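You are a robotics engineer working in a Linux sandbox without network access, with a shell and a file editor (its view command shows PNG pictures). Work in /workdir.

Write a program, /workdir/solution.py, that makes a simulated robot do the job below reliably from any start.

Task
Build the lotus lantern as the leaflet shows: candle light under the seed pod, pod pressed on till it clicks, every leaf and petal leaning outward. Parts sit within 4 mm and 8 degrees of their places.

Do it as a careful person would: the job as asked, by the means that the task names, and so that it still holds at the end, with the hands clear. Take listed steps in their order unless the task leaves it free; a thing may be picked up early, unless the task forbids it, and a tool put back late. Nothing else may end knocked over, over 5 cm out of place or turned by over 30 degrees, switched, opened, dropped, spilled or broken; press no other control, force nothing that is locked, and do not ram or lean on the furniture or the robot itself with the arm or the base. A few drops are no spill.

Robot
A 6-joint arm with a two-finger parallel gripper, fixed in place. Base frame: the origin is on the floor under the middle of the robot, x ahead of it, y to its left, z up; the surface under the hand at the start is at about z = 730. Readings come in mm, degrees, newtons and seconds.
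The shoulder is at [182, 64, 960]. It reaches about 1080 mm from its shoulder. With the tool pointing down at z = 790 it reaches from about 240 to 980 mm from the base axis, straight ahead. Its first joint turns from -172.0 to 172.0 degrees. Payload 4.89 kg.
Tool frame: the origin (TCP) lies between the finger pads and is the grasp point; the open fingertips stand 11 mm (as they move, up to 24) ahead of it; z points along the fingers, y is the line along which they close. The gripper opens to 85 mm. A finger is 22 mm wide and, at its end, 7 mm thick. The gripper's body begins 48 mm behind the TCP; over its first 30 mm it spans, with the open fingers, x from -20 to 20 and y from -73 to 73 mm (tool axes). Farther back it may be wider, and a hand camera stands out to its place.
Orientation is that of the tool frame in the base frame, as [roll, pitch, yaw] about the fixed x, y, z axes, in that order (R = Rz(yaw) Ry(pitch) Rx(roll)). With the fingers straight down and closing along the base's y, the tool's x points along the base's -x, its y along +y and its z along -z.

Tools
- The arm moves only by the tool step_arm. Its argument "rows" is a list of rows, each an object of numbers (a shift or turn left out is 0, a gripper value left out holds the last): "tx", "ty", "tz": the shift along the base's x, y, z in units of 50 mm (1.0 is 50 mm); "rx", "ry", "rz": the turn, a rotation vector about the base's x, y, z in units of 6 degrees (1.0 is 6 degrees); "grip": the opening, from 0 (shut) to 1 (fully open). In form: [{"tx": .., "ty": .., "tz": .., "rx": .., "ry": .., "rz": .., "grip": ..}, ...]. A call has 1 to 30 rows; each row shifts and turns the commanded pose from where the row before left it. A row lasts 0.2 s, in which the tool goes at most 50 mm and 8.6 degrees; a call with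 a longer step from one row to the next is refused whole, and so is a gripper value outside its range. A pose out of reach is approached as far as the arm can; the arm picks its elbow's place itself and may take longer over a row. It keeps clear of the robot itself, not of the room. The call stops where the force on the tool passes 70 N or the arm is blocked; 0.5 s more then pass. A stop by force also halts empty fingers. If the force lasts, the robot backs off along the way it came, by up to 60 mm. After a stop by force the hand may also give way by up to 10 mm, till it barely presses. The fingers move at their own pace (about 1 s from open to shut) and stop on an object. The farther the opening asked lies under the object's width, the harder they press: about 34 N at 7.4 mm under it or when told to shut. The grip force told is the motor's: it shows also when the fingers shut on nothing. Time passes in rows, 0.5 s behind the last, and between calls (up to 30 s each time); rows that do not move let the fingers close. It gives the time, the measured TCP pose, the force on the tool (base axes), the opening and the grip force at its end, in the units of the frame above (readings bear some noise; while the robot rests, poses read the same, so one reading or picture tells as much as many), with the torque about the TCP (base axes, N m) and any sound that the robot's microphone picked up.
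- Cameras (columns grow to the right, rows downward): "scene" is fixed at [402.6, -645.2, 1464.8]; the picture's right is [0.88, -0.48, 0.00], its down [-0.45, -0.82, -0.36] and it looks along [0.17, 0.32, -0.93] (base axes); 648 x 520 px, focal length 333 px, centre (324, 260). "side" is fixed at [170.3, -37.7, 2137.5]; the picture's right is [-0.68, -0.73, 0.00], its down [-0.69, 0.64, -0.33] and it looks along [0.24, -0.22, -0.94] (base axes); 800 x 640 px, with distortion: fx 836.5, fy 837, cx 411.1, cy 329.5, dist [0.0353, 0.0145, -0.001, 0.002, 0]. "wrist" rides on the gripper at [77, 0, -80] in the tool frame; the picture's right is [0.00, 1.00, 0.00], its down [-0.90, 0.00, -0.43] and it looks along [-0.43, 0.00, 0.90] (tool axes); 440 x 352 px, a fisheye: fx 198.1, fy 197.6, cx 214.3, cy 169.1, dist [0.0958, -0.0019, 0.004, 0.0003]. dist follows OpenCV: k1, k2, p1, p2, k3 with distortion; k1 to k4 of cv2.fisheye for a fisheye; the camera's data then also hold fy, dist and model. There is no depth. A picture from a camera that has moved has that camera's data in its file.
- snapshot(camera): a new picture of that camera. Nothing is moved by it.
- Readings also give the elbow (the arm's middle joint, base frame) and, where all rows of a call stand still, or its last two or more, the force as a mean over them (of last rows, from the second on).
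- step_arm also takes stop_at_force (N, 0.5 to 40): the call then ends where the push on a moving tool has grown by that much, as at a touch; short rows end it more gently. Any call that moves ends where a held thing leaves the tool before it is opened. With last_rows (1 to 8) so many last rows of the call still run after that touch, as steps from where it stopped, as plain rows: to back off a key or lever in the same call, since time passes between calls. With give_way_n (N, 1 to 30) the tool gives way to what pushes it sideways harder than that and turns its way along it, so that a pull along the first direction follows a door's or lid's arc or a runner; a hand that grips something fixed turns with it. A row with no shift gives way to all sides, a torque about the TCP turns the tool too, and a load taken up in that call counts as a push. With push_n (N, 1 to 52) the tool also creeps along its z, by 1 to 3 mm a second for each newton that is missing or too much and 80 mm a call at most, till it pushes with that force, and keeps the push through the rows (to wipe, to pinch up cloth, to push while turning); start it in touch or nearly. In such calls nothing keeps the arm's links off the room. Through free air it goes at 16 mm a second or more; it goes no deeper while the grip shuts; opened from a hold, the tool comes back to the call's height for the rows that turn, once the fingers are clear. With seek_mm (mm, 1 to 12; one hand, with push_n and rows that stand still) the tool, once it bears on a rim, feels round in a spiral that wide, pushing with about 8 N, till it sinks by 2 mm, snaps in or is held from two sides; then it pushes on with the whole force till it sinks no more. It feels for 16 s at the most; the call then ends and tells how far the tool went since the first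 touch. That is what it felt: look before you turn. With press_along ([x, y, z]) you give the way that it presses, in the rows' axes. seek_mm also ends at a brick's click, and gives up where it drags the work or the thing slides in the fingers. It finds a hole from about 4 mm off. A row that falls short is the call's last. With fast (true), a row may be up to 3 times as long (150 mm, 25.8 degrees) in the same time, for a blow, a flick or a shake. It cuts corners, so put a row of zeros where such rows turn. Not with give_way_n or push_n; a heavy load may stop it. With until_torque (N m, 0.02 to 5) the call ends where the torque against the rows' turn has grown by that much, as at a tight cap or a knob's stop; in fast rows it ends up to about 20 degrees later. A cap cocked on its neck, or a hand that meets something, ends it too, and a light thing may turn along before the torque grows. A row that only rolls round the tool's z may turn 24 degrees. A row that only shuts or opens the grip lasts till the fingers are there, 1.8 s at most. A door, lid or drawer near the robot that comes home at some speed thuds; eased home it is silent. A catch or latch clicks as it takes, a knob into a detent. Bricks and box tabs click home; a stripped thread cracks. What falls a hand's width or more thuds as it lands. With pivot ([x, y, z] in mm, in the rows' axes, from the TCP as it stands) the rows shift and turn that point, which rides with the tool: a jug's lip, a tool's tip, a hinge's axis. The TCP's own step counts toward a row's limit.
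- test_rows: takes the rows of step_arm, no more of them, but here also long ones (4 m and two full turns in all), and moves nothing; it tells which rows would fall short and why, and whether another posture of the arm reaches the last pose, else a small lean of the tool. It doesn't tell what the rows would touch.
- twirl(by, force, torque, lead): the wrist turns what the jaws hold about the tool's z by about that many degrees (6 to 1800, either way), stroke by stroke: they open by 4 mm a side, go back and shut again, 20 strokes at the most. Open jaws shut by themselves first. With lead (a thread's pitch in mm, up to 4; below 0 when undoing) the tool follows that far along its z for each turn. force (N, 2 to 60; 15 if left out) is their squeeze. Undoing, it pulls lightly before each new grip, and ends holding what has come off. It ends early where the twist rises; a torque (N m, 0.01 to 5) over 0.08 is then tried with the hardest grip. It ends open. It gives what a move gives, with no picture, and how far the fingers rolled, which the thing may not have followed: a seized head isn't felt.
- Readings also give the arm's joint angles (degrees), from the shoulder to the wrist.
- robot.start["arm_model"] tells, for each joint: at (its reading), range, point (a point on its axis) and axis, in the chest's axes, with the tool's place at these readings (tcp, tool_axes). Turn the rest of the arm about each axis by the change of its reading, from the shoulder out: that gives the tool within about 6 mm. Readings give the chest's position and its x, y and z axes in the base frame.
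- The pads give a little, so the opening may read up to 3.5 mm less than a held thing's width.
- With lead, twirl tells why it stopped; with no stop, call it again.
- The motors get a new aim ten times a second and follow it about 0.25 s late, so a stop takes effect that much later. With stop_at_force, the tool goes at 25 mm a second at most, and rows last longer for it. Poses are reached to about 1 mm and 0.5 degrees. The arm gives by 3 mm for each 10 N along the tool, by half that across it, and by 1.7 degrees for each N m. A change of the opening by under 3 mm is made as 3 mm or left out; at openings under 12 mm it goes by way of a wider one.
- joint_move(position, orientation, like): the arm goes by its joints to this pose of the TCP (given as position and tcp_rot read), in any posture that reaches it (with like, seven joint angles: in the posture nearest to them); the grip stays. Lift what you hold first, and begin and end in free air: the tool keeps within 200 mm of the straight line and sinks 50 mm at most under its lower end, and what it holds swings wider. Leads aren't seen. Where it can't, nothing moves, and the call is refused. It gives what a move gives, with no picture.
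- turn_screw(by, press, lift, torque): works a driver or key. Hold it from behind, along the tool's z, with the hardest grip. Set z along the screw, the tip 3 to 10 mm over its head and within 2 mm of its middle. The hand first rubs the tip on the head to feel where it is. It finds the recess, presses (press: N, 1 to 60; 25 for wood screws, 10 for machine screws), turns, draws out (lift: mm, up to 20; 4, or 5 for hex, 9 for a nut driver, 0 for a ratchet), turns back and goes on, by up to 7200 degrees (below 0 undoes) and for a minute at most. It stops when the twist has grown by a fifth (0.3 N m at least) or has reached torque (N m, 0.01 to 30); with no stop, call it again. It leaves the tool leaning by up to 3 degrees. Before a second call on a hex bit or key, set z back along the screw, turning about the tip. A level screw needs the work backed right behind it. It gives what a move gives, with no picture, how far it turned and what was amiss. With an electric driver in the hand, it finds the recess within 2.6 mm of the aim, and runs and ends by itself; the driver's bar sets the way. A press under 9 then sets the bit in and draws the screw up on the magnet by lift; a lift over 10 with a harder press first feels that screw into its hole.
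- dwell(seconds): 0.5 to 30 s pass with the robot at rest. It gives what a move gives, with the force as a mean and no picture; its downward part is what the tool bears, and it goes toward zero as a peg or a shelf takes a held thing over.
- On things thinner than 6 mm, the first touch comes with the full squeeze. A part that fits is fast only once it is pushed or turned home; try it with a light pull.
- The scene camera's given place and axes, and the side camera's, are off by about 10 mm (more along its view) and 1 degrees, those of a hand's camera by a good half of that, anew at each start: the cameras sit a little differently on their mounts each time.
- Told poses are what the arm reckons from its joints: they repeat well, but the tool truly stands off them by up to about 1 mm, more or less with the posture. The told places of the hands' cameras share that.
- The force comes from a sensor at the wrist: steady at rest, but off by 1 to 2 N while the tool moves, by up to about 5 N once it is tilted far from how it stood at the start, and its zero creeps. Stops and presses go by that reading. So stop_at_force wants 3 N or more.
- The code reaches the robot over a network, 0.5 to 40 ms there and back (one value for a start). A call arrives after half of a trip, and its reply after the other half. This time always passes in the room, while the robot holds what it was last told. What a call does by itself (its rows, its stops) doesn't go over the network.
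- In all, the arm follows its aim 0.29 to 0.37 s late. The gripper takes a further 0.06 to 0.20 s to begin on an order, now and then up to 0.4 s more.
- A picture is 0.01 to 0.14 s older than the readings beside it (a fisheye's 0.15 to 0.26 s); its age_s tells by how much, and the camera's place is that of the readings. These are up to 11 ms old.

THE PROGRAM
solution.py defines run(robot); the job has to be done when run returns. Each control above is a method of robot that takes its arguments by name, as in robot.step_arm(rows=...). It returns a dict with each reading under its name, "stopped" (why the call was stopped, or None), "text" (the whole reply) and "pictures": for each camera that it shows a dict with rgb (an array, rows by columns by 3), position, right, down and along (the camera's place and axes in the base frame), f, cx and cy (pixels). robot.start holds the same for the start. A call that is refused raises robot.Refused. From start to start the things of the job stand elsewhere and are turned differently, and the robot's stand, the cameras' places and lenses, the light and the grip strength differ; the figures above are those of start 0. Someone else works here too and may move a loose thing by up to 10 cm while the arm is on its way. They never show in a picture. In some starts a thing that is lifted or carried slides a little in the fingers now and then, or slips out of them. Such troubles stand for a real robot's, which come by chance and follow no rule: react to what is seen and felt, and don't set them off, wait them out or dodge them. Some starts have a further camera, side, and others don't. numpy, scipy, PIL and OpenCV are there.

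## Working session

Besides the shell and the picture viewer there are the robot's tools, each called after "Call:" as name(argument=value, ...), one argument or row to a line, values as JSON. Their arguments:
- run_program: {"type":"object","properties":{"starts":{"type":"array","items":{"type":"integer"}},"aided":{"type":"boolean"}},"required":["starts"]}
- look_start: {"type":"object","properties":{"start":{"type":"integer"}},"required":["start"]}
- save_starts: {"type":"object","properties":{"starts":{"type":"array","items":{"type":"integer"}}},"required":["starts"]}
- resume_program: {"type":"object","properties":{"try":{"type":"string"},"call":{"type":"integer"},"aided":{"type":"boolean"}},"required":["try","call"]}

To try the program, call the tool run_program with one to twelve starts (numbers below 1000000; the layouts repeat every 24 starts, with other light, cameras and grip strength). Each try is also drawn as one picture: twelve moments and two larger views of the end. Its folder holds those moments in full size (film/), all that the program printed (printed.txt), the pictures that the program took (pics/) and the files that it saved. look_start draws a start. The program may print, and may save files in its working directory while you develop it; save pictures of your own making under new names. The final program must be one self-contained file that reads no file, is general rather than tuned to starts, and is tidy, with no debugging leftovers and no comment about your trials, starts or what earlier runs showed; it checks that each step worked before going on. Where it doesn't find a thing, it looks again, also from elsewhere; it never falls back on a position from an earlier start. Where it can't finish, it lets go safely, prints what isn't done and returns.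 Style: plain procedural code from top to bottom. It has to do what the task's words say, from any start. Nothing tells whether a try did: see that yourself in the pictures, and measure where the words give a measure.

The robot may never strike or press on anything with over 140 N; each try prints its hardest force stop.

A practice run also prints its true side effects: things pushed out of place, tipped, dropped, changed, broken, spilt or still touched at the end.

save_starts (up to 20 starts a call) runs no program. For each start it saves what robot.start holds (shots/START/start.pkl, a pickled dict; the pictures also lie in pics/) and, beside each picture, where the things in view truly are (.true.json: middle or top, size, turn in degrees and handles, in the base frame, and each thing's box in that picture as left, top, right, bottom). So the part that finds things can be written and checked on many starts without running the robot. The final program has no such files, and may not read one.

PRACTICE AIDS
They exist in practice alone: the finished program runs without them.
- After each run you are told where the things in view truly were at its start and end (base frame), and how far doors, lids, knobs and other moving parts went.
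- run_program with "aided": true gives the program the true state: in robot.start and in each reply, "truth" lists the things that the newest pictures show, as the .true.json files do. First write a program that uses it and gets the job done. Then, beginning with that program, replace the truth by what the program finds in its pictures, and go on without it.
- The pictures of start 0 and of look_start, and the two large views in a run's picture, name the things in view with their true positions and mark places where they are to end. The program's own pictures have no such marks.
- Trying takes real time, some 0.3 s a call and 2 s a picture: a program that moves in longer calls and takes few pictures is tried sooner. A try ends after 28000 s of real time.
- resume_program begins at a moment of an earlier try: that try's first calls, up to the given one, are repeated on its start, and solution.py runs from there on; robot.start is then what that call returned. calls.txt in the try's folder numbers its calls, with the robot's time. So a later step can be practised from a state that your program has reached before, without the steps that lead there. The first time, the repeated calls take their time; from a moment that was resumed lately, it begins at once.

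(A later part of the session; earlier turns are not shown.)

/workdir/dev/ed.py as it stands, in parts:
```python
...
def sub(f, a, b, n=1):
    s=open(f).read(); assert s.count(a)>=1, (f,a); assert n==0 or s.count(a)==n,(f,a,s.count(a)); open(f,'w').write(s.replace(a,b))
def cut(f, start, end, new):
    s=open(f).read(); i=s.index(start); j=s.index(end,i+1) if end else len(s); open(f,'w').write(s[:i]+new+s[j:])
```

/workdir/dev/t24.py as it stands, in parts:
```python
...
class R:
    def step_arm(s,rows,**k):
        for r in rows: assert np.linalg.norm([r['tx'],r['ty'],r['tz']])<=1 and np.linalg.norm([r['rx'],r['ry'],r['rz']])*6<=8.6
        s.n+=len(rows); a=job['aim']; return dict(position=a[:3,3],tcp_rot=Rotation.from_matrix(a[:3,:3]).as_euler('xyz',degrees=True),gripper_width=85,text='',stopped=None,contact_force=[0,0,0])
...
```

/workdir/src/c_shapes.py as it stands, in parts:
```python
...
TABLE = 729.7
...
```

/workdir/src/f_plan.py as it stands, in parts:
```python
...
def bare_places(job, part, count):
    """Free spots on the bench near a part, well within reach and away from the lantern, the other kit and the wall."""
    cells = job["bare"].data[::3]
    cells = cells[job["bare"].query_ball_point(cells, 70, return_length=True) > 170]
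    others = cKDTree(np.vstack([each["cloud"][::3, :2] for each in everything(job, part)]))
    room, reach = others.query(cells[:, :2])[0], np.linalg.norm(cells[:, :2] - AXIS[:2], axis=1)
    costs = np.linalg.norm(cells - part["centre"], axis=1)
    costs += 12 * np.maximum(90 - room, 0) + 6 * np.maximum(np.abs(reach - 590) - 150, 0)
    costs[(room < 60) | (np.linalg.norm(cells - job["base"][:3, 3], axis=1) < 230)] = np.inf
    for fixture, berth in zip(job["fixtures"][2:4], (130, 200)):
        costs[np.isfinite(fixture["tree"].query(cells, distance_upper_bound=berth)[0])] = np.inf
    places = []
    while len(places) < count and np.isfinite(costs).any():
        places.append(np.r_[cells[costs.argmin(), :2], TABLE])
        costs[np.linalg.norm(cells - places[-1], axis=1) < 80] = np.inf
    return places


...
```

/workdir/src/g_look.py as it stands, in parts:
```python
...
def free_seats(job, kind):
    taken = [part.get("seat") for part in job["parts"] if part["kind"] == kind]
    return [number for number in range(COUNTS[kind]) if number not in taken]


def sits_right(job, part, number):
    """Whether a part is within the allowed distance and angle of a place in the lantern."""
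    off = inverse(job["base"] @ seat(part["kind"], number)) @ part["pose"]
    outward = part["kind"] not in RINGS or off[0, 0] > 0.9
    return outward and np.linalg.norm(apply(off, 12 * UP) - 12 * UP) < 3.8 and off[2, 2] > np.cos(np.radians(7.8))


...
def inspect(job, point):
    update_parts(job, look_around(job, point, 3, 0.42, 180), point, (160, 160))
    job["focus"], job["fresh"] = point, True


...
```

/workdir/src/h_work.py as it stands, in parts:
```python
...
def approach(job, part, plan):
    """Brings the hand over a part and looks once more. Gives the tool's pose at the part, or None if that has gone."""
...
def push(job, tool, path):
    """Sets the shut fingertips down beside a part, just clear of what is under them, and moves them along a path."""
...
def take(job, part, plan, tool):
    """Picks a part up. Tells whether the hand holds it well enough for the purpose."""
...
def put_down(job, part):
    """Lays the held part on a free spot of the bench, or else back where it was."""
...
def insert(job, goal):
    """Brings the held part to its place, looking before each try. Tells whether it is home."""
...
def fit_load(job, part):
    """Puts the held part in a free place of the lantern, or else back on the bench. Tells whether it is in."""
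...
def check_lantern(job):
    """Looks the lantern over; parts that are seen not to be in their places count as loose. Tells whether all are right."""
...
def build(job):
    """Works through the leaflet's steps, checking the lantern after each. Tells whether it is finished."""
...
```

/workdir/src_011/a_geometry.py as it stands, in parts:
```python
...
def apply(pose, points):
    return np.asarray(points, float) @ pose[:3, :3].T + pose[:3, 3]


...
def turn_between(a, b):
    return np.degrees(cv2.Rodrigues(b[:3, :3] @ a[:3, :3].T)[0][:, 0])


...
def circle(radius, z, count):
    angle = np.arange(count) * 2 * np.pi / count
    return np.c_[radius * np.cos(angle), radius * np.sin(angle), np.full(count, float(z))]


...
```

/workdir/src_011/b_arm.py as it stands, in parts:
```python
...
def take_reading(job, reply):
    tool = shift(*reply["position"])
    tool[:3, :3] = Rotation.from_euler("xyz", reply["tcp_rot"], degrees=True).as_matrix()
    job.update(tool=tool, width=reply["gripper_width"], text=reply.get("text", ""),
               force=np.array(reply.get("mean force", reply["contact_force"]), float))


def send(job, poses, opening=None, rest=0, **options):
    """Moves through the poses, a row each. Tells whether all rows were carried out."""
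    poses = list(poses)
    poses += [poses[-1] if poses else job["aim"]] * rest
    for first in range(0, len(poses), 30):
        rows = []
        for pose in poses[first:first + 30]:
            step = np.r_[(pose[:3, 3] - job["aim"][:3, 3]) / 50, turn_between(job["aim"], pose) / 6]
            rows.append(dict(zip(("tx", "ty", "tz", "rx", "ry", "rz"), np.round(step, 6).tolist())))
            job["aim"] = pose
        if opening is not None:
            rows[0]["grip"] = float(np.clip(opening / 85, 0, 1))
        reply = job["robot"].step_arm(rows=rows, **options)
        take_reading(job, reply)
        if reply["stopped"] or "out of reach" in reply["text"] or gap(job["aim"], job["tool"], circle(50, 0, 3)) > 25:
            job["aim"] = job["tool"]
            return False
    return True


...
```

```bash
cd /workdir && cat src/h_work.py dev/hooks.py
```

```text
# ---------------------------------------------------------------- handling parts

GUARD = 7.0  # a push that ends a careful move
# Where to try, in turn, when a part doesn't go in: outward and sideways, in steps.
SEARCH = np.array([(0, 0), (1, 0), (-1, 0), (0, 1), (0, -1)])


def holding(job):
    return job["width"] > 4


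def lower(job, goal, slow):
    """Moves to the goal, carefully for the last stretch. Tells whether it got there."""
    way = (job["aim"] - goal)[:3, 3]
    if np.linalg.norm(way) > slow and not move(job, shift(*slow * unit(way)) @ goal, 14):
        return False
    return move(job, goal, 2.5, stop_at_force=GUARD) or np.linalg.norm((job["tool"] - goal)[:3, 3]) < 2.5


def let_go(job, opening, way=UP):
    """Opens the fingers and draws them away from the part."""
    set_grip(job, opening)
    job["load"], way = None, way_off(job["aim"], way)
    clear = shift(*20 * way) @ job["aim"]
    send(job, line(job["aim"], clear, 5) + line(clear, shift(*(HOVER - 20) * way) @ clear, 14), rest=2)


def approach(job, part, plan):
    """Brings the hand over a part and looks once more. Gives the tool's pose at the part, or None if that has gone."""
    way = UP if plan["purpose"] == "push" else way_off(plan["tool"], plan["way"])
    if not travel(job, shift(*HOVER * way) @ plan["tool"], plan["opening"]):
        return None
    seen = second_look(job, [look(job)], part, prior=np.diag([1.5, 1.5, 30, 30, 30, 1]))
    if seen["quality"] < 0.3:
        return plan["tool"] if seen["shown"] < 0.3 else None
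    return shift(*seen["centre"] - part["centre"]) @ plan["tool"]


def push(job, tool, path):
    """Sets the shut fingertips down beside a part, just clear of what is under them, and moves them along a path."""
    move(job, shift(z=14) @ tool, 14, rest=3)
    zero = job["force"]
    for height in (11, 8, 5.5, 3.5, 2, 1, 0):
        move(job, shift(z=height) @ tool, rest=2)
        load = job["force"][2] - zero[2]
        if load > 1.5:
            height += load / 3
            break
    if height < 4:
        send(job, [shift(*stop + height * UP) @ tool for stop in path], stop_at_force=GUARD - 2)
        move(job, shift(*path[-2] - path[-1]) @ job["aim"])
    move(job, shift(z=HOVER) @ job["aim"], 10, rest=2)


def take(job, part, plan, tool):
    """Picks a part up. Tells whether the hand holds it well enough for the purpose."""
    fitting, way = plan["purpose"] == "fit", plan["way"]
    if lower(job, tool, 16):
        set_grip(job, 0)
        if abs(job["width"] - plan["width"]) < (3.5 if fitting else 0.25 * plan["width"]):
            job["load"] = part["kind"], inverse(job["tool"]) @ tool @ plan["held"]
            free = move(job, shift(*18 * way) @ tool, 3, stop_at_force=GUARD + 3)
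            if free and move(job, shift(*HOVER * way) @ tool, 14, rest=2):
                if holding(job) and (see_load(job, look(job)) > 0.4 or not fitting or part["kind"] not in RINGS):
                    job["parts"] = [other for other in job["parts"] if other is not part]
                    note_tall_things(job)
                    return True
            if holding(job):
                lower(job, shift(*2 * way) @ tool, 40)
    let_go(job, plan["opening"], way)
    return False


def put_down(job, part):
    """Lays the held part on a free spot of the bench, or else back where it was."""
    kind, held = job["load"]
    goal, opening = part["pose"], job["width"] + 10
    for goals, extras in handy_poses(job, part):
        choice = choose_goal(job, goals, extras)
        if choice:
            goal, opening = goals[choice[0]], choice[1]
            break
    if travel(job, shift(z=HOVER) @ goal @ inverse(held)):
        known = see_load(job, look(job), 0.15) > 0.4
        cloud = SHAPES[kind]["cloud"]
        lowest = np.vstack([apply(job["aim"] @ job["load"][1], cloud), finger_ends(job["aim"], np.array(job["width"]))])[:, 2].min()
        lower(job, shift(z=apply(goal, cloud)[:, 2].min() + 1.5 - lowest) @ job["aim"], 10 if known else 35)
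    if holding(job):
        job["parts"].append(thing(kind, job["tool"] @ job["load"][1]))
        note_tall_things(job)
    let_go(job, opening)


def seat_poses(job, kind):
    """The free places for a kind of part in the lantern: their numbers and poses."""
    free = [(number, spin) for number in free_seats(job, kind) for spin in ([0] if kind in RINGS else range(0, 360, 30))]
    return [number for number, _ in free], np.array([job["base"] @ seat(kind, number) @ turn(z=spin) for number, spin in free])


def held_back(job, way, zero):
    """Whether something holds the part back when the hand takes it a little that way."""
    start = job["aim"]
    for step in np.arange(1.0, 4.6, 0.7):
        move(job, shift(*step * way) @ start, rest=2)
        if (zero - job["force"]) @ way > 1.2:
            return move(job, start)
    move(job, start)
    return False


def press_home(job, kind, home):
    """Feels the held part down into its place, step by step. Tells whether it is all the way in."""
    depth = DEPTHS[kind]
    move(job, shift(z=depth + 2.5) @ home, 4, rest=3)
    zero, height, aside = job["force"], depth + 2.0, np.zeros(2)
    while True:
        left, force = job["tool"][2, 3] - home[2, 3], job["force"] - zero
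        clicked = kind == "pod" and ("snap" in job["text"] or "click" in job["text"])
        at_mouth, on_the_way, at_bottom = (7, 30, 30) if kind == "pod" else (3, 12, 5)
        if clicked or force[2] > (at_mouth if left > depth - 4 else on_the_way if left > 1.5 else at_bottom):
            break
        if left < -7 or height < -25 or not holding(job):
            return False
        height -= 2.6 if 4 < left < depth - 4 and force[2] < 4 else 1.3
        aside += 0.08 * np.clip(force[:2], -6, 6) * (np.abs(force[:2]) > 1.5)
        move(job, shift(*aside, height) @ home, rest=2)
    move(job, shift(z=max(force[2] - 2, 0) / 3.5) @ job["aim"])
    if clicked or left > 3.5 or kind == "candle":
        return clicked or left < 3.5
    return held_back(job, UP if kind == "pod" else 0.5 * UP + (job["tool"] @ job["load"][1])[:3, 1], zero)


def insert(job, goal):
    """Brings the held part to its place, looking before each try. Tells whether it is home."""
    kind, place = job["load"][0], inverse(job["base"]) @ goal

    def tool_at(height, x=0.0, y=0.0):
        return shift(z=height) @ job["base"] @ place @ shift(x, y) @ inverse(job["load"][1])

    for _ in range(3):
        if not travel(job, tool_at(HOVER)):
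            return False
        view = look(job)
        if kind in RINGS and see_load(job, view, 0.22) < 0.3:
            return False
        if track_base(job, [view]):
            break
        if not find_base_again(job):
            return False
    for x, y in SEARCH * (2.2 if kind in RINGS else 1.2):
        over = tool_at(DEPTHS[kind] + 7)
        if arm_room(job, over) < 0 or not move(job, over, 10, rest=2):
            return False
        view = look(job)
        if kind in RINGS or x or y:
            see_load(job, view, 0.36 if kind == "white" else 0.15)
        track_base(job, [view])
        if press_home(job, kind, tool_at(0, x, y)):
            return True
        if not holding(job):
            return False
        move(job, shift(z=over[2, 3] - job["aim"][2, 3]) @ job["aim"], 4)
    return False


def fit_load(job, part):
    """Puts the held part in a free place of the lantern, or else back on the bench. Tells whether it is in."""
    kind = part["kind"]
    numbers, goals = seat_poses(job, kind)
    # The places in line with the arm are the hardest to get at, so they are filled first.
    choice = choose_goal(job, goals, 2 - 2 * (goals[:, :3, 0] @ unit((job["base"][:3, 3] - AXIS) * (1, 1, 0))) ** 4)
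    if choice and insert(job, goals[choice[0]]):
        let_go(job, choice[1])
        job["parts"] += lantern(job, [(kind, numbers[choice[0]])])
        note_tall_things(job)
        return True
    if choice:
        job["tried"].append(goals[choice[0]] @ inverse(job["load"][1]))
        move(job, shift(z=40) @ job["aim"], 8)
    if holding(job):
        put_down(job, part)
    job["load"] = None
    return False


def check_lantern(job):
    """Looks the lantern over; parts that are seen not to be in their places count as loose. Tells whether all are right."""
    middle = job["base"][:3, 3] + 60 * UP
    views = look_around(job, middle, 5, 0.6, 230)
    if not track_base(job, views):
        find_base_again(job)
    parts, right = loose_parts(job), True
    for part in job["parts"]:
        if "seat" in part:
            seen = second_look(job, views, part, prior=np.diag([2, 2, 2, 1.5, 1.5, 1.5]))
            if seen["shown"] < 0.35 or (seen["quality"] > 0.3 and sits_right(job, seen, part["seat"])):
                parts.append(part)
            else:
                parts, right = parts + [seen] * (seen["quality"] > 0.3), False
    job["parts"] = parts
    if not right or len(parts) < sum(COUNTS.values()):
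        update_parts(job, views, middle, (240, 240))
    return right


# ---------------------------------------------------------------- the job

def in_the_way(job, part):
    """Whether a loose part lies where the finished lantern would cover it or make it hard to get at."""
    if "in the way" not in part:
        away = np.linalg.norm(part["cloud"][:, :2] - job["base"][:2, 3], axis=1).min()
        part["in the way"] = away < 135 or np.linalg.norm(part["centre"] - AXIS) > 1020
        if 135 <= away < 230:
            finished = lantern(job, [(kind, number) for kind in RINGS for number in range(COUNTS[kind])])
            plan = choose_carry(job, part, fixed_things(job) + finished)
            part["in the way"] = not plan or plan["cost"] > 5
    return part["in the way"]


def choose_hold(job, part, its_turn):
    """The way to take a part: to fit it straight away if that goes well enough, else to lay it ready. None if neither goes."""
    around = everything(job, part)
    direct = its_turn and next(ways_out(job, part, around), None) is UP
    fit = choose_grip(job, part, "fit", seat_poses(job, part["kind"])[1], around, UP) if direct else None
    if fit and fit["cost"] < EASY:
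        return fit
    carry = choose_carry(job, part, around)
    return fit if fit and (not carry or fit["cost"] < carry["cost"] + 4) else carry


def neighbours(job, part):
    """The loose parts that lie close to a part, or hinder the grip that would be best without them."""
    alone = dict(job, parts=[each for each in job["parts"] if "seat" in each])
    note_tall_things(alone)
    plan, found = choose_carry(alone, part, everything(alone)), []
    for other in loose_parts(job):
        room = other["tree"].query(part["cloud"][::5])[0].min() - 25
        if plan:
            alone["tall"] = cKDTree(other["cloud"] * (other["cloud"][:, 2:] > TABLE + 25))
            room = min(room, hand_gap(plan["tool"], plan["opening"], other["cloud"]), arm_room(alone, plan["tool"]))
        if room < ROOM and other is not part:
            found.append(other)
    return found


def with_neighbours(job, group):
    """The parts of a group, and after them their neighbours."""
    yield from group
    known = [id(part) for part in group]
    for other in (other for part in group for other in neighbours(job, part)):
        if id(other) not in known:
            known.append(id(other))
            yield other


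def next_task(job, kind):
    """The part to handle next and the plan for it, or None: first what is in the way, then the step's own parts.

    Where none of them is easy to take, their neighbours are cleared away, then a push is tried, and last a poor grip.
    """
    loose = sorted(loose_parts(job), key=lambda part: np.linalg.norm(part["centre"] - job["focus"]))
    clutter = [part for part in loose if kind in RINGS and in_the_way(job, part)]
    for group in (clutter, [part for part in loose if part["kind"] == kind]):
        tasks = []
        for part in with_neighbours(job, group):
            its_turn = part["kind"] == kind and (group is not clutter or all(other is part for other in clutter))
            plan = choose_hold(job, part, its_turn)
            if plan and plan["cost"] < EASY + 1 + (plan["purpose"] == "fit") + 0.7 * job["pushes"]:
                return part, plan
            tasks.append((part, plan))
        poor = [task for task in tasks if task[1]]
        for gain in [0.3] if poor else [0.3, -1.5] * (job["pushes"] < 8 or group is not clutter):
            for part, _ in tasks:
                plan = choose_push(job, part, everything(job, part), gain)
                if plan:
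                    return part, plan
        if poor:
            return min(poor, key=lambda task: task[1]["cost"])
        for part in group:
            part["in the way"] = False
    return None


def do_task(job, part, plan):
    """Carries a plan out; unless the part went into the lantern, looks where it ended."""
    centre, pushing = SHAPES[part["kind"]]["centre"], plan["purpose"] == "push"
    job["pushes"] = (job["pushes"] + 1) * pushing
    tool, place = approach(job, part, plan), part["centre"]
    if tool is not None and pushing:
        push(job, tool, plan["path"])
        place = apply(plan["end"], centre)
    elif tool is not None and take(job, part, plan, tool):
        if plan["purpose"] == "carry":
            put_down(job, part)
        elif fit_load(job, part):
            return
        place = apply(job["tool"] @ plan["held"], centre)
        place[2] = TABLE + (60 if np.linalg.norm(place[:2] - job["base"][:2, 3]) < 120 else 10)
    job["tried"].append(plan["tool"])
    before = job["parts"]
    inspect(job, place)
    if plan["purpose"] == "fit" and not any(other is part for other in before):
        check_lantern(job)


def build(job):
    """Works through the leaflet's steps, checking the lantern after each. Tells whether it is finished."""
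    checked, surveys, expected = [], 0, sum(COUNTS.values())
    for _ in range(200):
        steps = [kind for kind in COUNTS if free_seats(job, kind) or kind not in checked]
        if not steps:
            return True
        if not free_seats(job, steps[0]):
            checked += steps[:1] * check_lantern(job)
            continue
        task = next_task(job, steps[0]) if len(job["parts"]) >= expected else None
        if task is None:
            surveys += 1
            if surveys > 9:
                break
            survey(job, 60 * (surveys % 3))
        expected = len(job["parts"])
        if task and job["fresh"] and np.linalg.norm(task[0]["centre"] - job["focus"]) < 60:
            job["fresh"] = False
            do_task(job, *task)
        elif task:
            inspect(job, task[0]["centre"])
    return False


def run(robot):
    job = {"robot": robot, "load": None, "fixtures": [], "parts": [], "tried": [], "pushes": 0, "fresh": False,
           "floor": HIGH_FLOOR, "tall": cKDTree(np.zeros((1, 3)))}
    take_reading(job, robot.start)
    job["aim"], job["focus"] = job["tool"], job["tool"][:3, 3]
    job["eye"] = inverse(job["tool"]) @ make_view(robot.start["pictures"]["wrist"])["pose"]
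    if not get_bearings(job):
        print("Not done: the lantern's base wasn't found.")
    elif build(job):
        print("The lantern is built.")
    else:
        missing = [f"{len(free_seats(job, kind))} {kind}" for kind in COUNTS if free_seats(job, kind)]
        print("Not done. Parts still to be fitted:", ", ".join(missing))


# ======== DEV HOOKS
import os, pickle, time, sys, traceback
np.set_printoptions(precision=1, suppress=True, linewidth=200); cv2.setNumThreads(1)
OUT = open('out.txt', 'w'); D = {'call': 0, 'time': 0, 'depth': 0, 'job': None}; REC = open('rec.pkl', 'wb')
def say(*a): print('%4d %4.0f' % (D['call'], D['time']), ' ' * D['depth'], *a, file=OUT, flush=True)
def rec(tag, **k):
    job = D['job']
    pickle.dump(dict(k, tag=tag, call=D['call'], parts=[(p['kind'], p['pose'], p.get('seat')) for p in job['parts']], fixtures=[(p['kind'], p['pose']) for p in job['fixtures']],
                     **{n: job.get(n) for n in ('base', 'eye', 'bench', 'load', 'tool', 'aim', 'width', 'wood', 'balance', 'tried', 'pushes', 'floor', 'focus', 'fresh')}), REC); REC.flush()
class Spy:
    def __init__(s, r): s.r = r; s.start = r.start; s.Refused = r.Refused
    def __getattr__(s, n):
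        def f(**k):
            if D['time'] > D.get('limit', 3300): raise TimeoutError
            D['call'] += 1; r = getattr(s.r, n)(**k); D['time'] = r.get('time_s', D['time'])
            h = [l for l in r['text'].split('\n') if 'heard' in l or 'out of reach' in l]
            if r.get('stopped') or h: say('!!', (r.get('stopped') or '')[:110], [x[:100] for x in h], r.get('contact_force'), r.get('gripper_width'))
            if n == 'snapshot' and r.get('truth'): D['truth'] = r['truth']
            return r
        return f
def desc(p):
    job = D['job']; c = apply(inverse(job['bench']), p['centre'])
    return '%s(%d,%d,z%d r%d t%d)' % (p['kind'], *c, np.hypot(*(p['centre'] - AXIS)[:2]), np.degrees(np.arccos(np.clip(p['pose'][2, 2], -1, 1))))
def pdesc(pl):
    if 'held' not in pl: return 'push %s n%d lean%d' % ((pl['path'][-1] @ D['job']['bench'][:3, :2]).round(), len(pl['path']), np.degrees(np.arccos(-pl['tool'][2, 2])))
    g = inverse(pl['held']); return '%s c%.1f w%.0f o%.0f lean%d t%d%s' % (pl['purpose'], pl['cost'], pl['width'], pl['opening'], np.degrees(np.arccos(-pl['tool'][2, 2])), np.degrees(np.arctan2(g[0, 2], -g[2, 2])), 'T' * int(g[0, 0] > 0))
def hook(name, before=None, after=None, indent=0):
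    f = globals()[name]
    def g(*a, **k):
        loc = {}
        def tr(frame, ev, arg):
            if frame.f_code is not f.__code__: return None
            loc['frame'] = frame; sys.settrace(None)
        m = before(*a, **k) if before else None
        D['depth'] += indent; sys.settrace(tr)
        r = f(*a, **k)
        D['depth'] -= indent
        if after: after(r, dict(loc.pop('frame').f_locals), m)
        return r
    globals()[name] = g
def setjob(job, reply): D['job'] = job
hook('take_reading', setjob)
def a_look(r, l, m): r['call'] = D['call']; rec('look')
hook('look', None, a_look)
hook('calibrate', None, lambda r, l, m: say('calibrate %.2f' % r, D['job']['base'][:3, 3]))
hook('find_table', None, lambda r, l, m: rec('table', bare=D['job']['bare'].data))
def a_upd(r, l, m):
    P = D['job']['parts']; far = lambda A, B: [p for p in A if not any(q['kind'] == p['kind'] and gap(q['pose'], p['pose'], [(0, 0, 0), SHAPES[p['kind']]['centre']]) < 7 and ('seat' in p) == ('seat' in q) for q in B)]
    new, gone = far(P, m), far(m, P)
    if new or gone: say('parts', len(P), 'new', ['%s %.2f' % (desc(p), p.get('merit', 9)) for p in new if len(new) < 9 or p.get('merit', 9) < 1.1], 'gone', [desc(p) for p in gone], 'doubted', len(l['doubted']))
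    rec('update', views=[v['call'] for v in l['views']], middle=l['middle'], half=l['half'])
hook('update_parts', lambda job, *a, **k: list(job['parts']), a_upd)
def b_task(job, part, plan): say('TASK', desc(part), pdesc(plan), 'm%.2f' % part.get('merit', 0), 'cpu%d' % time.process_time()); rec('task', part=(part['kind'], part['pose']), plan=plan)
hook('do_task', b_task, None, 1)
hook('approach', None, lambda r, l, m: say('approach', r is not None, 'q%.2f s%.1f' % (l['seen']['quality'], l['seen']['shown']) if 'seen' in l else '', l['seen']['centre'] - l['part']['centre'] if 'seen' in l else ''))
hook('take', lambda *a: D.update(w=None), lambda r, l, m: say('take', r, 'w', D.get('w')))
hook('held_back', None, lambda r, l, m: D.update(hb='%s@%.1f' % (r, l['step'])))
hook('push', None, lambda r, l, m: say('pushed at %.1f load %.1f' % (l['height'], l['load'])))
hook('set_grip', None, lambda r, l, m: D.update(w=D['job']['width']) if l['opening'] == 0 else None)
def a_see(r, l, m):
    d = inverse(m) @ D['job']['load'][1]; rec('load', prior=m)
    say(' load q%.2f/k%.2f' % (l['quality'], l['kept']), d[:3, 3], turn_between(np.eye(4), d))
hook('see_load', lambda job, v, m=0: job['load'][1], a_see)
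hook('track_base', None, lambda r, l, m: say(' base q%.2f n%d' % (l['quality'], l['shown'].sum()), l['moved'][[0, 1, 5]]))
def b_press(job, kind, home): D['press'] = (home, [])
def a_press(r, l, m): say('press', r, ' '.join('%.1f:%.0f' % (z, f[2] - l['zero'][2]) for z, f in D.pop('press')[1][1:]), 'aside', l['aside'], D.pop('hb', ''))
hook('press_home', b_press, a_press)
hook('send', None, lambda r, l, m: D['press'][1].append((D['job']['tool'][2, 3] - D['press'][0][2, 3], D['job']['force'])) if 'press' in D else None)
hook('route', None, lambda r, l, m: say('ROUTE cost %.0f air %.0f arm %.0f' % (l['best'][0], air_room(D['job'], l['tools']).min(), arm_room(D['job'], l['tools']).min())) if l['best'][0] > 500 else None)
hook('fit_load', None, lambda r, l, m: say('FIT', r, l['kind'], l['choice'] and (l['numbers'][l['choice'][0]], round(float(l['choice'][1]), 1))))
hook('put_down', None, lambda r, l, m: say('PUT', l['choice'] and (float(l['extras'][l['choice'][0]]), round(float(l['choice'][1]), 1)), desc(thing(l['kind'], l['goal']))))
def a_second(r, l, m):
    p = l['part']
    if 'seat' in p:
        off = inverse(D['job']['base'] @ seat(p['kind'], p['seat'])) @ r['pose']; ok = r['shown'] < .35 or (r['quality'] > .3 and sits_right(D['job'], r, p['seat']))
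        D.setdefault('sits', []).append('%s%d q%.2f s%.1f d%.1f a%.0f%s' % (p['kind'][:2], p['seat'], r['quality'], r['shown'], np.linalg.norm(apply(off, 12 * UP) - 12 * UP), np.degrees(np.arccos(min(1, off[2, 2]))), '' if ok else ' BAD'))
hook('second_look', None, a_second)
hook('check_lantern', None, lambda r, l, m: (say('CHECK', r, ' | '.join(D.pop('sits', []))), rec('check', views=[v['call'] for v in l['views']])))
hook('survey', lambda job, s: (say('SURVEY', [desc(p) for p in loose_parts(job)]), rec('survey')))
def a_rack(r, l, m):
    g = gap(r['pose'], l['rack']['pose'], [(140, 0, 0), (-140, 0, 0)])
    if g > 3 or l['quality'] < .45: say('rack', l['kind'], 'moved %.1f q%.2f' % (g, l['quality']))
hook('track_rack', None, a_rack)
hook('find_base_again', None, lambda r, l, m: say('BASE AGAIN', r))
_run = run
def run(robot):
    try: _run(Spy(robot))
    except Exception: say(traceback.format_exc()); print('CRASH')
    import resource; say('END cpu%d mem%d' % (time.process_time(), resource.getrusage(0).ru_maxrss / 1024))
```

```bash
cd /workdir && cat dev/ed.py dev/make.sh dev/brief.py && cat dev/t20.py && cat dev/lab.py && cat dev/t41.py && ls runs
```

```text
import re
def sub(f, a, b, n=1):
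    s=open(f).read(); assert s.count(a)>=1, (f,a); assert n==0 or s.count(a)==n,(f,a,s.count(a)); open(f,'w').write(s.replace(a,b))
def cut(f, start, end, new):
    s=open(f).read(); i=s.index(start); j=s.index(end,i+1) if end else len(s); open(f,'w').write(s[:i]+new+s[j:])
#!/bin/bash
cd /workdir; cat src/*.py > solution.py; [ "$1" = final ] || cat dev/hooks.py "$@" >> solution.py; python3 -m py_compile solution.py && wc -l solution.py
import sys,re
# one line for each task that went well; everything for those that didn't
for f in sys.argv[1:]:
    L=open(f+'/out.txt').read().split('\n'); print('==',f); blocks=[[]]
    for l in L:
        if re.search('TASK|CHECK|SURVEY|END',l): blocks.append([])
        blocks[-1].append(re.sub(r'\s+',' ',l).replace('[ ','[').replace('the force on the tool changed by as much as was asked; the commanded pose now lies on the r','FORCE').replace('the held thing left the tool; the commanded pose is now the measured one','LOST').replace(' aside [0. 0.]','').replace(' doubted 0','').replace(' ]',']').strip())
    ok=[]
    for b in blocks:
        t='\n'.join(b)
        bad='False' in t or 'ROUTE' in t or 'Traceback' in t or 'SURVEY' in t or 'END' in t or 'PUT None' in t or 'push' in t or any('!!' in l and 'snap' not in l for l in b)
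        if bad:
            if ok: print('   ok:',' '.join(ok)); ok=[]
            for l in b:
                m=re.search(r'load q([\d.]+)/|base q([\d.]+)',l)
                if l and not (m and float(m[1] or m[2])>.7): print(l[:230] if 'CHECK' not in l else ' | '.join([l[:26]]+[x for x in l.split(' | ') if 'BAD' in x]))
        elif 'TASK' in t: m=re.search(r'TASK (\w\w)\w*\(.*?\) (\w)',t); ok.append(m[1]+m[2].upper())
from lab import *
# dry run of the task order: every plan is taken to work
def settle(job,k,pose):
    c=apply(pose,SHAPES[k]['centre']); g=about(c,turn(z=heading(c-pose[:3,3])))@resting_poses(k,[np.r_[c[:2],TABLE]],SHAPES[k]['rest'])[0]
    return g if tree_near(everything(job),c,150).query(apply(g,SHAPES[k]['cloud']))[0].min()>4 else pose
for n in eval(sys.argv[1]):
    job=world(n); s=[]; t=time.time(); job['load']=None
    for it in range(70):
        steps=[k for k in COUNTS if free_seats(job,k)]
        if not steps: break
        task=next_task(job,steps[0])
        if not task: s.append('STUCK '+str([describe(job,p) for p in loose_parts(job) if p['kind']==steps[0]])); break
        p,pl=task; job['parts']=[q for q in job['parts'] if q is not p]; note_tall_things(job); k=p['kind']
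        job['pushes']=(job['pushes']+1)*(pl['purpose']=='push')
        if pl['purpose']=='push': job['parts'].append(thing(k,settle(job,k,pl['end']))); job['tried'].append(pl['tool']); s.append(k[:2]+'PUSH%d'%len(pl['path']))
        else:
            job['load']=(k,pl['held']); job['tool']=pl['tool']; job['width']=pl['width']
            if pl['purpose']=='fit':
                N,G=seat_poses(job,k); c=choose_goal(job,G,2-2*(G[:,:3,0]@unit((job['base'][:3,3]-AXIS)*(1,1,0)))**4); job['parts']+=lantern(job,[(k,N[c[0]])]); s.append('.' if pl['cost']<6 else '.%.0f'%pl['cost'])
            else:
                for G,e in handy_poses(job,p):
                    c=choose_goal(job,G,e)
                    if c: break
                g=G[c[0]]
                if k in RINGS and g[2,:3]@SHAPES[k]['rest'][2,:3]<.98: g=resting_poses(k,[np.r_[apply(g,SHAPES[k]['centre'])[:2],TABLE]],SHAPES[k]['rest'])[c[0]%12]
                job['parts'].append(thing(k,g)); job['tried'].append(pl['tool']); s.append(k[:2]+'%.0f'%pl['cost'])
            job['load']=None
        job['focus']=job['parts'][-1]['centre'] if pl['purpose']!='fit' else p['centre']; note_tall_things(job)
    print(n,'t%d'%(time.time()-t),' '.join(s),flush=True)
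import sys,pickle,glob,time,os; sys.path.insert(0,'/workdir/dev')
os.environ['OPENBLAS_NUM_THREADS']='1'
from sheet import sheet
for f in sorted(glob.glob('/workdir/src/*.py')): exec(compile(open(f).read(),f,'exec'))
np.set_printoptions(precision=2,suppress=True,linewidth=170); cv2.setNumThreads(1)
def survey(n):
    d=glob.glob(f'/workdir/runs/00[78]_start{n}')[0]; L=pickle.load(open(d+'/log.pkl','rb')); s=pickle.load(open(d+'/start.pkl','rb'))
    job={}; s.setdefault('text',''); take_reading(job,s); job['eye']=inverse(job['tool'])@make_view(s['pictures']['wrist'])['pose']; V=[]
    for l in L[:-1]:
        take_reading(job,l['state']); v=make_view(l['pictures']['wrist']); v.update(tool=job['tool'],width=job['width'],tag=l['tag']); V.append(v)
    T={}
    for l in [s]+L:
        for t in l.get('truth') or []: T[(t['name'],)+tuple(t['centre'])]=t
    job['truth']=list(T.values()); job['start']=s
    return job,V
def overlay(v,sets,scale=3,crop=None,at=None):
    im=cv2.resize(v['rgb'],None,fx=scale,fy=scale,interpolation=cv2.INTER_CUBIC)
    for X,col in sets:
        u=(project(v,X)+.5)*scale-.5
        for a in u:
            if abs(a).max()<1e4: cv2.circle(im,(int(round(a[0])),int(round(a[1]))),1,col,-1)
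    if crop:
        c=u.mean(0) if at is None else project(v,np.array(at,float))*scale; im=cv2.getRectSubPix(im,crop,(float(int(c[0])),float(int(c[1]))))
    return im
def calibrated(n):
    job,V=survey(n); job['eye'],job['base']=pickle.load(open('/workdir/dev/cal.pkl','rb'))[n]
    for v in V: mount(job,v)
    return job,V
def true_parts(job):
    out=[]
    for t in job['truth']:
        k=t['name'].split()[0]; c=SHAPES[k]['cloud']; mid=(c.min(0)+c.max(0))/2
        out.append({'kind':k,'pose':shift(*t['centre'])@turn(z=t['yaw'])@turn(y=t['tilt'])@shift(*-mid),'t':t,'mid':mid})
    return out
def surveyed(n):
    job,V=calibrated(n); measure_wood(job,V[3:8]); [read_colours(job,v) for v in V]
    job['bench'],F=pickle.load(open('/workdir/dev/fix.pkl','rb'))[n]; job['fixtures']=[thing(*f) for f in F]; find_table(job,V)
    return job,V
def compare(job,parts):
    out=[]
    for t in true_parts(job):
        c=np.array(t['t']['centre']); P=[p for p in parts if p['kind']==t['kind']]
        if not P: out.append((t,None,np.full(5,99))); continue
        p=min(P,key=lambda p:np.linalg.norm(apply(p['pose'],t['mid'])-c)); R=p['pose']
        out.append((t,p,np.r_[apply(R,t['mid'])-c,((heading(R[:3,0])-t['t']['yaw']+180)%360-180)*abs(R[2,2]),np.degrees(np.arccos(R[2,2]))-t['t']['tilt']]))
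    return out
def wire(v,k,pose): return np.vstack([silhouette(v,apply(pose,SHAPES[k]['hulls'][-1]),3.5)[0]]+([apply(pose,SHAPES[k][z][0]) for z in('rim','rib')] if k in RINGS else []))
def add_wall(job):
    F=job['fixtures']
    if len(F)==6: F.insert(3,thing('wall',F[2]['pose']@shift(y=-np.sign(apply(inverse(job['bench']),F[2]['centre'])[1])*STAND_TO_WALL)))
def world(n):
    f=f'/workdir/dev/world{n}.pkl'
    if not os.path.exists(f):
        job,V=surveyed(n); job.pop('start'); pickle.dump(job,open(f,'wb'))
    job=pickle.load(open(f,'rb')); job['fixtures']=[thing(t['kind'],t['pose']) for t in job['fixtures']]
    job['parts']=[thing(k,pose if k in RINGS else shift(*apply(pose,SHAPES[k]['centre'])[:2],730),merit=s) for k,pose,s,q in pickle.load(open(f'/workdir/dev/parts{n}.pkl','rb'))[0]]
    job['tried']=[]; job['pushes']=0; job['focus']=job['tool'][:3,3]; add_wall(job); note_tall_things(job); return job
def describe(job,p):
    c=apply(inverse(job['bench']),p['centre']); return '%s(%d,%d,z%d r%d roll%d)'%(p['kind'],*c,np.hypot(*(p['centre']-AXIS)[:2]),np.degrees(np.arcsin(p['pose'][2,1])))
import json
def records(run):
    f=open(f'/workdir/runs/{run}/rec.pkl','rb'); R=[]
    try:
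        while 1: R.append(pickle.load(f))
    except EOFError: return R
import functools; records=functools.cache(records)
def picture(run,call):
    F=sorted(glob.glob(f'/workdir/runs/{run}/pics/*_wrist.png'),key=lambda f:int(os.path.basename(f).split('_')[0])); C=[r['call'] for r in records(run) if r['tag']=='look']
    return cv2.imread(F[C.index(call)-len(C)])[...,::-1].copy()
def state(run,call,tag=None):
    R=records(run); r=[r for r in R if r['call']<=call and tag in (None,r['tag'])][-1]; job=dict(r)
    job['parts']=[thing(k,p,**({} if s is None else {'seat':s})) for k,p,s in r['parts']]; job['fixtures']=[thing(*f) for f in r['fixtures']]
    for t in R:
        if t['tag']=='table': job['bare']=cKDTree(t['bare']); job['table']=Delaunay(cv2.convexHull(t['bare'][:,:2].astype(np.float32))[:,0])
    add_wall(job); note_tall_things(job); job['R']=R; job['run']=run; return job
def getview(job,call):
    r=[r for r in job['R'] if r['call']==call and r['tag']=='look'][0]; p=json.load(open(f"/workdir/runs/{job['run']}/pics/000_wrist.json")); p['rgb']=picture(job['run'],call)
    v=make_view(p); v.update(tool=r['tool'],width=r['width'],call=call); return read_colours(job,mount(job,v))
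def near_part(job,x,y): return min(loose_parts(job),key=lambda p:np.linalg.norm(apply(inverse(job['bench']),p['centre'])[:2]-(x,y)))
def topmap(job,centre,half=220,px=400,extra=()):
    im=np.full((px,px,3),90,np.uint8); col={'green':(0,200,0),'pink':(255,100,180),'white':(255,255,255),'base':(0,90,60),'leaflet':(200,200,150),'candle':(255,0,0),'pod':(255,220,0)}
    def uv(X): return (((np.atleast_2d(X)-centre)[:,[1,0]]*-1/half+1)*px/2).astype(int)
    for t in everything(job):
        for u in uv(t['cloud']): cv2.circle(im,tuple(map(int,u)),1,col.get(t['kind'],(160,110,40)),-1)
    for X,c in extra:
        for u in uv(X): cv2.circle(im,tuple(map(int,u)),2,c,-1)
    cv2.line(im,(px//2,px//2),tuple(map(int,uv(AXIS)[0])),(0,0,0),1)
    return im
def with_locals(f,*a,**k):
    loc={}
    def tr(fr,e,x):
        if fr.f_code is f.__code__: loc['f']=fr; sys.settrace(None)
    sys.settrace(tr); r=f(*a,**k); return r,loc['f'].f_locals
from lab import *
import lab
# replay an update: t41.py run call
run,c=sys.argv[1],int(sys.argv[2]); R=records(run); u=[r for r in R if r['tag']=='update' and r['call']==c][-1]
job=state(run,c,'look'); V=[getview(job,k) for k in u['views']]; n0=len(job['parts'])
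f=lab.fit_part
def g(job,views,kind,place,others):
    r,l=with_locals(f,job,views,kind,place,others); P=r[0]
    print(kind,'place',apply(inverse(job['bench']),place),'->',describe(job,thing(kind,P)),'merit %.2f lik %.2f odd %.2f'%(r[1],likeness(views,SHAPES[kind],P[None])[0],oddness(SHAPES[kind],P[None],job['base'])[0]),l['qualities']); return r
lab.fit_part=g
t=time.time(); update_parts(job,V,u['middle'],u['half']); print(n0,len(job['parts']),time.time()-t,[describe(job,p) for p in loose_parts(job)])
sheet([overlay(v,[(wire(v,p['kind'],p['pose']),(0,0,255)) for p in loose_parts(job)],1.1) for v in V[:4]],4,'v/a.png',1,u['views'][:4])
003_start0
004_start0
005_start0
005_start24
005_start48
006_start120
006_start144
006_start168
006_start192
006_start216
006_start72
006_start96
007_start0
007_start1
007_start10
007_start11
007_start2
007_start3
007_start4
007_start5
007_start6
007_start7
007_start8
007_start9
008_start12
008_start13
008_start14
008_start15
008_start16
008_start17
008_start18
008_start19
008_start20
008_start21
008_start22
008_start23
009_start0
009_start1
009_start2
010_start0
010_start16
010_start20
010_start3
010_start4
010_start6
010_start7
010_start9
011_start240
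011_start243
011_start246
011_start247
011_start249
011_start252
011_start256
011_start259
011_start260
011_start261
012_start0
013_start0
```

```bash
cd /workdir && for s in 240 243 246 247 249 252 256 259 260 261; do echo "== $s"; grep -n "left the tool" -B6 runs/011_start$s/out.txt | grep -E "TASK|left the tool|PUT|take" | cut -c1-120 | head -12; done
```

```text
== 240
== 243
96- 408  576   take True w 56.2
98- 414  586   PUT (0.0, 71.2) green(-159,-399,z13 r881 t42)
99- 426  599  TASK white(103,-371,z5 r1008 t72) carry c4.9 w41 o56 lean36 t108T m1.78 cpu45
101: 431  610   !! stopped in row 1: the held thing left the tool; the commanded pose is now the measured one [] [-0.2, 
322-1312 1918  TASK white(-367,-457,z5 r861 t71) carry c2.1 w41 o56 lean4 t68 m1.69 cpu111
324:1318 1931   !! stopped in row 3: the held thing left the tool; the commanded pose is now the measured one [] [-1.5, 
== 246
68- 302  445  TASK white(55,-110,z6 r779 t72) push [15. 13.] n5 lean2 m1.64 cpu47
72- 321  479  TASK white(59,-107,z6 r781 t73) carry c7.6 w41 o56 lean12 t84T m1.50 cpu48
74: 326  489   !! stopped in row 1: the held thing left the tool; the commanded pose is now the measured one [] [-0.7, -
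== 247
47- 206  313   take True w 54.8
49- 212  326   PUT (0.0, 69.8) pink(-335,-96,z8 r520 t57)
50- 224  341  TASK white(-10,-155,z23 r782 t87) carry c6.5 w14 o29 lean23 t76 m1.45 cpu33
52: 231  352   !! stopped in row 1: the held thing left the tool; the commanded pose is now the measured one [] [-0.6, 1
83- 369  567  TASK pink(-49,248,z20 r570 t57) carry c4.0 w14 o29 lean3 t60T m1.69 cpu57
86- 375  583   take False w None
87- 381  588  TASK pink(-49,248,z21 r570 t58) carry c5.4 w55 o70 lean3 t60T m1.73 cpu59
89: 386  598   !! stopped in row 1: the held thing left the tool; the commanded pose is now the measured one [] [3.9, 0.
275-1105 1690  TASK white(-226,-176,z6 r648 t71) fit c3.6 w41 o56 lean11 t60T m1.62 cpu113
278-1113 1704   take True w 40.8
279:1114 1708   !! stopped in row 18: the held thing left the tool; the commanded pose is now the measured one [] [0.5, 
689:2113 2984   !! stopped in row 15: the held thing left the tool; the commanded pose is now the measured one ['heard: 
== 249
71- 250  323  TASK white(23,-126,z7 r789 t71) carry c2.3 w14 o29 lean3 t68 m1.76 cpu26
73: 258  339   !! stopped in row 4: the held thing left the tool; the commanded pose is now the measured one [] [-0.5, 0
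275-1214 1669  TASK pink(134,192,z20 r767 t48) carry c5.2 w55 o70 lean13 t36 m1.75 cpu84
278-1222 1685   take True w 54.2
279:1223 1687   !! stopped in row 6: the held thing left the tool; the commanded pose is now the measured one ['heard: t
295-1283 1778   take True w 14.0
297-1289 1787   PUT (0.0, 29.0) pink(-223,103,z8 r456 t57)
298-1295 1794  TASK pink(-224,103,z8 r456 t57) fit c3.2 w55 o70 lean21 t36 m1.72 cpu96
300:1302 1805   !! stopped in row 5: the held thing left the tool; the commanded pose is now the measured one [] [-0.2, 
302-1306 1814   take False w 55.0
304-1312 1821  TASK pink(-206,112,z8 r467 t58) fit c2.9 w55 o70 lean14 t44T m1.73 cpu98
306:1319 1837   !! stopped in row 5: the held thing left the tool; the commanded pose is now the measured one [] [-0.3, 
== 252
281- 961 1200  TASK pod(-315,24,z24 r436 t75) fit c2.0 w45 o60 lean15 t-59 m1.25 cpu39
284- 970 1217   take True w 44.8
285: 971 1219   !! stopped in row 5: the held thing left the tool; the commanded pose is now the measured one [] [0.8, 1
== 256
277-1103 1627   PUT (0.0, 55.9) white(-239,-311,z5 r733 t72)
278-1109 1633  TASK white(-240,-311,z6 r733 t71) fit c4.5 w41 o56 lean43 t27T m1.75 cpu126
281-1117 1648   take True w 40.9
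282:1118 1652   !! stopped in row 18: the held thing left the tool; the commanded pose is now the measured one ['heard: 
== 259
88- 402  620  TASK green(98,-419,z13 r1072 t43) push [16. 35.] n8 lean46 m1.64 cpu73
91- 421  655  TASK green(99,-418,z13 r1072 t43) carry c11.9 w57 o72 lean48 t7 m1.55 cpu78
93: 427  675   !! stopped in row 1: the held thing left the tool; the commanded pose is now the measured one [] [-0.7, -
== 260
208- 880 1377  TASK pink(-55,306,z14 r568 t68) carry c2.2 w55 o70 lean17 t68 m1.76 cpu106
211- 888 1393   take True w 54.7
212: 889 1395   !! stopped in row 5: the held thing left the tool; the commanded pose is now the measured one [] [-2.0, 
247-1015 1594  TASK pink(240,328,z8 r860 t57) fit c2.4 w55 o70 lean13 t44T m1.90 cpu114
250-1023 1607   take True w 54.7
251:1024 1610   !! stopped in row 8: the held thing left the tool; the commanded pose is now the measured one [] [0.7, 1
== 261
29- 135  189  TASK pink(-71,134,z10 r579 t59) carry c4.4 w55 o70 lean33 t27 m1.89 cpu22
31: 140  200   !! stopped in row 1: the held thing left the tool; the commanded pose is now the measured one [] [-1.1, -
177- 724 1040  TASK pink(156,257,z10 r748 t59) carry c4.6 w55 o70 lean30 t84 m1.73 cpu70
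179: 729 1050   !! stopped in row 1: the held thing left the tool; the commanded pose is now the measured one [] [3.1, -
```

```bash
cd /workdir && cat > /tmp/p10.py <<'EOF'
import sys; sys.path.insert(0,'/workdir/dev')
from ed import *
B,E,F,G,H=['/workdir/src/%s.py'%n for n in ('b_arm','e_find','f_plan','g_look','h_work')]
cut(B,'    for first in range(0, len(poses), 30):','        if reply["stopped"]','''    for first in range(0, len(poses), 30):
        aims, rows = [job["aim"]] + poses[first:first + 30], []
        for last, pose in zip(aims, aims[1:]):
            step = np.r_[(pose - last)[:3, 3] / 50, turn_between(last, pose) / 6]
            rows.append(dict(zip(("tx", "ty", "tz", "rx", "ry", "rz"), np.round(step, 6).tolist())))
        if opening is not None:
            rows[0]["grip"] = float(np.clip(opening / 85, 0, 1))
        try:
            reply = job["robot"].step_arm(rows=rows, **options)
        except job["robot"].Refused:
            return False
        job["aim"] = aims[-1]
        take_reading(job, reply)
''')
sub(F,'''    cells = cells[job["bare"].query_ball_point(cells, 70, return_length=True) > 170]
''','''    cells = cells[job["bare"].query_ball_point(cells, 70, return_length=True) > 170]
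    cells = cells[job["table"].find_simplex((cells[:, None] + circle(70, 0, 12))[..., :2]).min(1) >= 0]
''')
sub(H,'''            if seen["shown"] < 0.35 or (seen["quality"] > 0.3 and sits_right(job, seen, part["seat"])):
''','''            plain = seen["quality"] > (0.7 if part["kind"] == "candle" else 0.3)
            if seen["shown"] < 0.35 or (plain and sits_right(job, seen, part["seat"])):
''')
cut(H,'    tool, place = approach(job, part, plan), part["centre"]','def build(job):','''    tool, place = approach(job, part, plan), part["centre"]
    taken = tool is not None and not pushing and take(job, part, plan, tool)
    if tool is not None and pushing:
        push(job, tool, plan["path"])
        place = apply(plan["end"], centre)
    elif taken:
        if plan["purpose"] == "carry":
            put_down(job, part)
        elif fit_load(job, part):
            return
        place = apply(job["tool"] @ plan["held"], centre)
        place[2] = TABLE + (60 if np.linalg.norm(place[:2] - job["base"][:2, 3]) < 120 else 10)
    job["tried"].append(plan["tool"])
    inspect(job, place)
    if taken and plan["purpose"] == "fit":
        check_lantern(job)


''')
sub(H,'''        if not free_seats(job, steps[0]):
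            checked''','''        if len(job["tried"]) > PATIENCE:
            break
        if not free_seats(job, steps[0]):
            checked''')
sub(H,'''# ---------------------------------------------------------------- the job

''','''# ---------------------------------------------------------------- the job

PATIENCE = 80  # how often parts may be handled without ending in the lantern


''')
EOF
python3 /tmp/p10.py && dev/make.sh && (timeout 570 python3 dev/t20.py "range(0,12)" > /tmp/a.txt 2>&1 & timeout 570 python3 dev/t20.py "range(12,24)" > /tmp/b.txt 2>&1; wait; cat /tmp/a.txt /tmp/b.txt)
```

```text
2032 solution.py
0 t13 . . pi3 pi4 whPUSH8 wh5 wh2 . . . . . . . . . . . . . . . wh4 . wh2 . wh5 .
1 t23 . . pi2 wh1 wh2 wh2 piPUSH8 pi3 . . . wh1 . . . pi2 . . . pi2 . pi5 . . . . . wh3 . . .
2 t25 . . pi1 pi1 wh2 gr3 pi1 wh2 whPUSH13 . . . . . . pi2 . . . pi5 . . pi5 . . wh1 . . wh2 . . wh2 .
3 t23 . . wh2 wh2 wh5 gr6 pi2 piPUSH5 . . gr1 . . . . . pi4 . . . . pi2 . . . . . wh2 . .
4 t27 . . pi2 gr4 . . . gr4 . . . . . . . . pi2 . wh2 . wh1 . . . wh1 . whPUSH13 wh2 .
5 t22 . . pi1 pi1 whPUSH13 gr1 . . gr1 . wh2 grPUSH13 . . . pi5 . . . . . . wh5 . wh2 . wh2 . . . wh2 .
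6 t28 . . pi4 pi1 wh2 wh2 wh1 whPUSH5 whPUSH5 whPUSH3 whPUSH3 . . . wh1 . . . . . . . . . . . . . . whPUSH3 STUCK ['white(48,-112,z7 r775 roll0)']
7 t27 . . pi1 pi1 wh5 wh3 gr2 wh2 pi2 piPUSH5 gr8 piPUSH13 pi1 . . . . . . . . pi2 . . pi1 . pi1 . . . . . . wh2 .
8 t28 . . wh2 wh2 wh4 gr1 gr5 . . . . . pi2 . . pi4 . . pi3 . . . wh2 . . . wh4 . . .
9 t25 . . wh2 wh2 gr4 wh4 piPUSH3 piPUSH3 gr5 . . . gr1 . . . pi2 . . . . pi4 . . wh1 . . . . . STUCK []
10 t22 . . wh3 wh3 gr4 gr5 wh2 pi4 piPUSH13 pi2 . . . . . pi2 . . pi1 . . . . pi3 . . . . . wh2 . wh5 .
11 t25 . . pi1 wh4 pi1 wh3 wh2 . . . gr2 . pi3 . . . . pi2 . pi3 . . . wh2 . . . wh2 . . .
12 t25 . . pi3 pi1 wh2 wh2 wh2 wh2 whPUSH13 whPUSH8 gr1 wh4 piPUSH8 pi3 . gr3 . . . . pi4 . . . . . pi2 . . . . . . . .
13 t27 . . pi2 wh2 wh2 pi6 gr4 wh5 piPUSH5 pi5 . gr4 . . . . . . pi2 . . pi2 . pi1 . pi1 . . . . . . wh2 .
14 t20 . . pi3 pi4 wh2 wh5 pi1 . . . gr4 . . . . . pi3 . . . . .8 wh3 . . . wh2 . .
15 t18 . . pi4 wh2 wh2 pi1 gr4 . . . . . . . . pi4 . . . pi1 . wh5 . . . wh3 . wh1 . wh2 .
16 t175 . . wh2 gr4 whPUSH13 wh4 whPUSH3 whPUSH3 whPUSH3 whPUSH3 whPUSH3 whPUSH3 whPUSH3 whPUSH3 . . . . . . . . . . . pi1 . . . wh2 . whPUSH5 whPUSH3 wh8 . whPUSH3 whPUSH3 whPUSH3 whPUSH3 whPUSH13 whPUSH8 wh6 . STUCK ['white(35,-137,z6 r819 roll-1)']
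17 t25 . . pi2 wh2 wh1 pi5 pi1 whPUSH3 whPUSH3 . . . . . . . . pi2 . . . pi1 . . wh2 . . wh2 . wh2 . whPUSH3 wh7 .
18 t30 . . wh3 wh2 wh2 gr2 gr6 whPUSH8 pi1 whPUSH8 wh1 . . gr1 . gr3 . . . pi4 . . pi2 . . . . . . . . wh2 . .
19 t34 . . pi5 wh2 wh2 wh2 whPUSH8 grPUSH13 gr5 whPUSH3 whPUSH3 whPUSH8 wh1 . . . . . . . . . pi3 . . . wh5 . . . . . .
20 t31 . . pi2 wh2 gr1 pi1 pi3 pi6 pi1 whPUSH8 wh3 whPUSH5 wh7 pi16 . . . . . . . . . pi2 . . pi1 . . wh2 . . . wh5 . wh2 .
21 t29 . . pi6 wh1 wh5 wh3 wh3 gr6 piPUSH5 pi3 . . . . . . pi2 . . . . pi7 . piPUSH13 pi1 . wh4 . . . . . wh2 .
22 t17 . . pi1 wh6 wh2 wh5 gr1 . . . gr1 . . . . . . pi2 . . pi5 . . . . . . wh5 .
23 t16 . . pi2 pi1 wh6 gr6 gr3 . . . . . . . . . pi4 . . pi1 . wh2 . . . wh4 . wh1 . wh6 .
```

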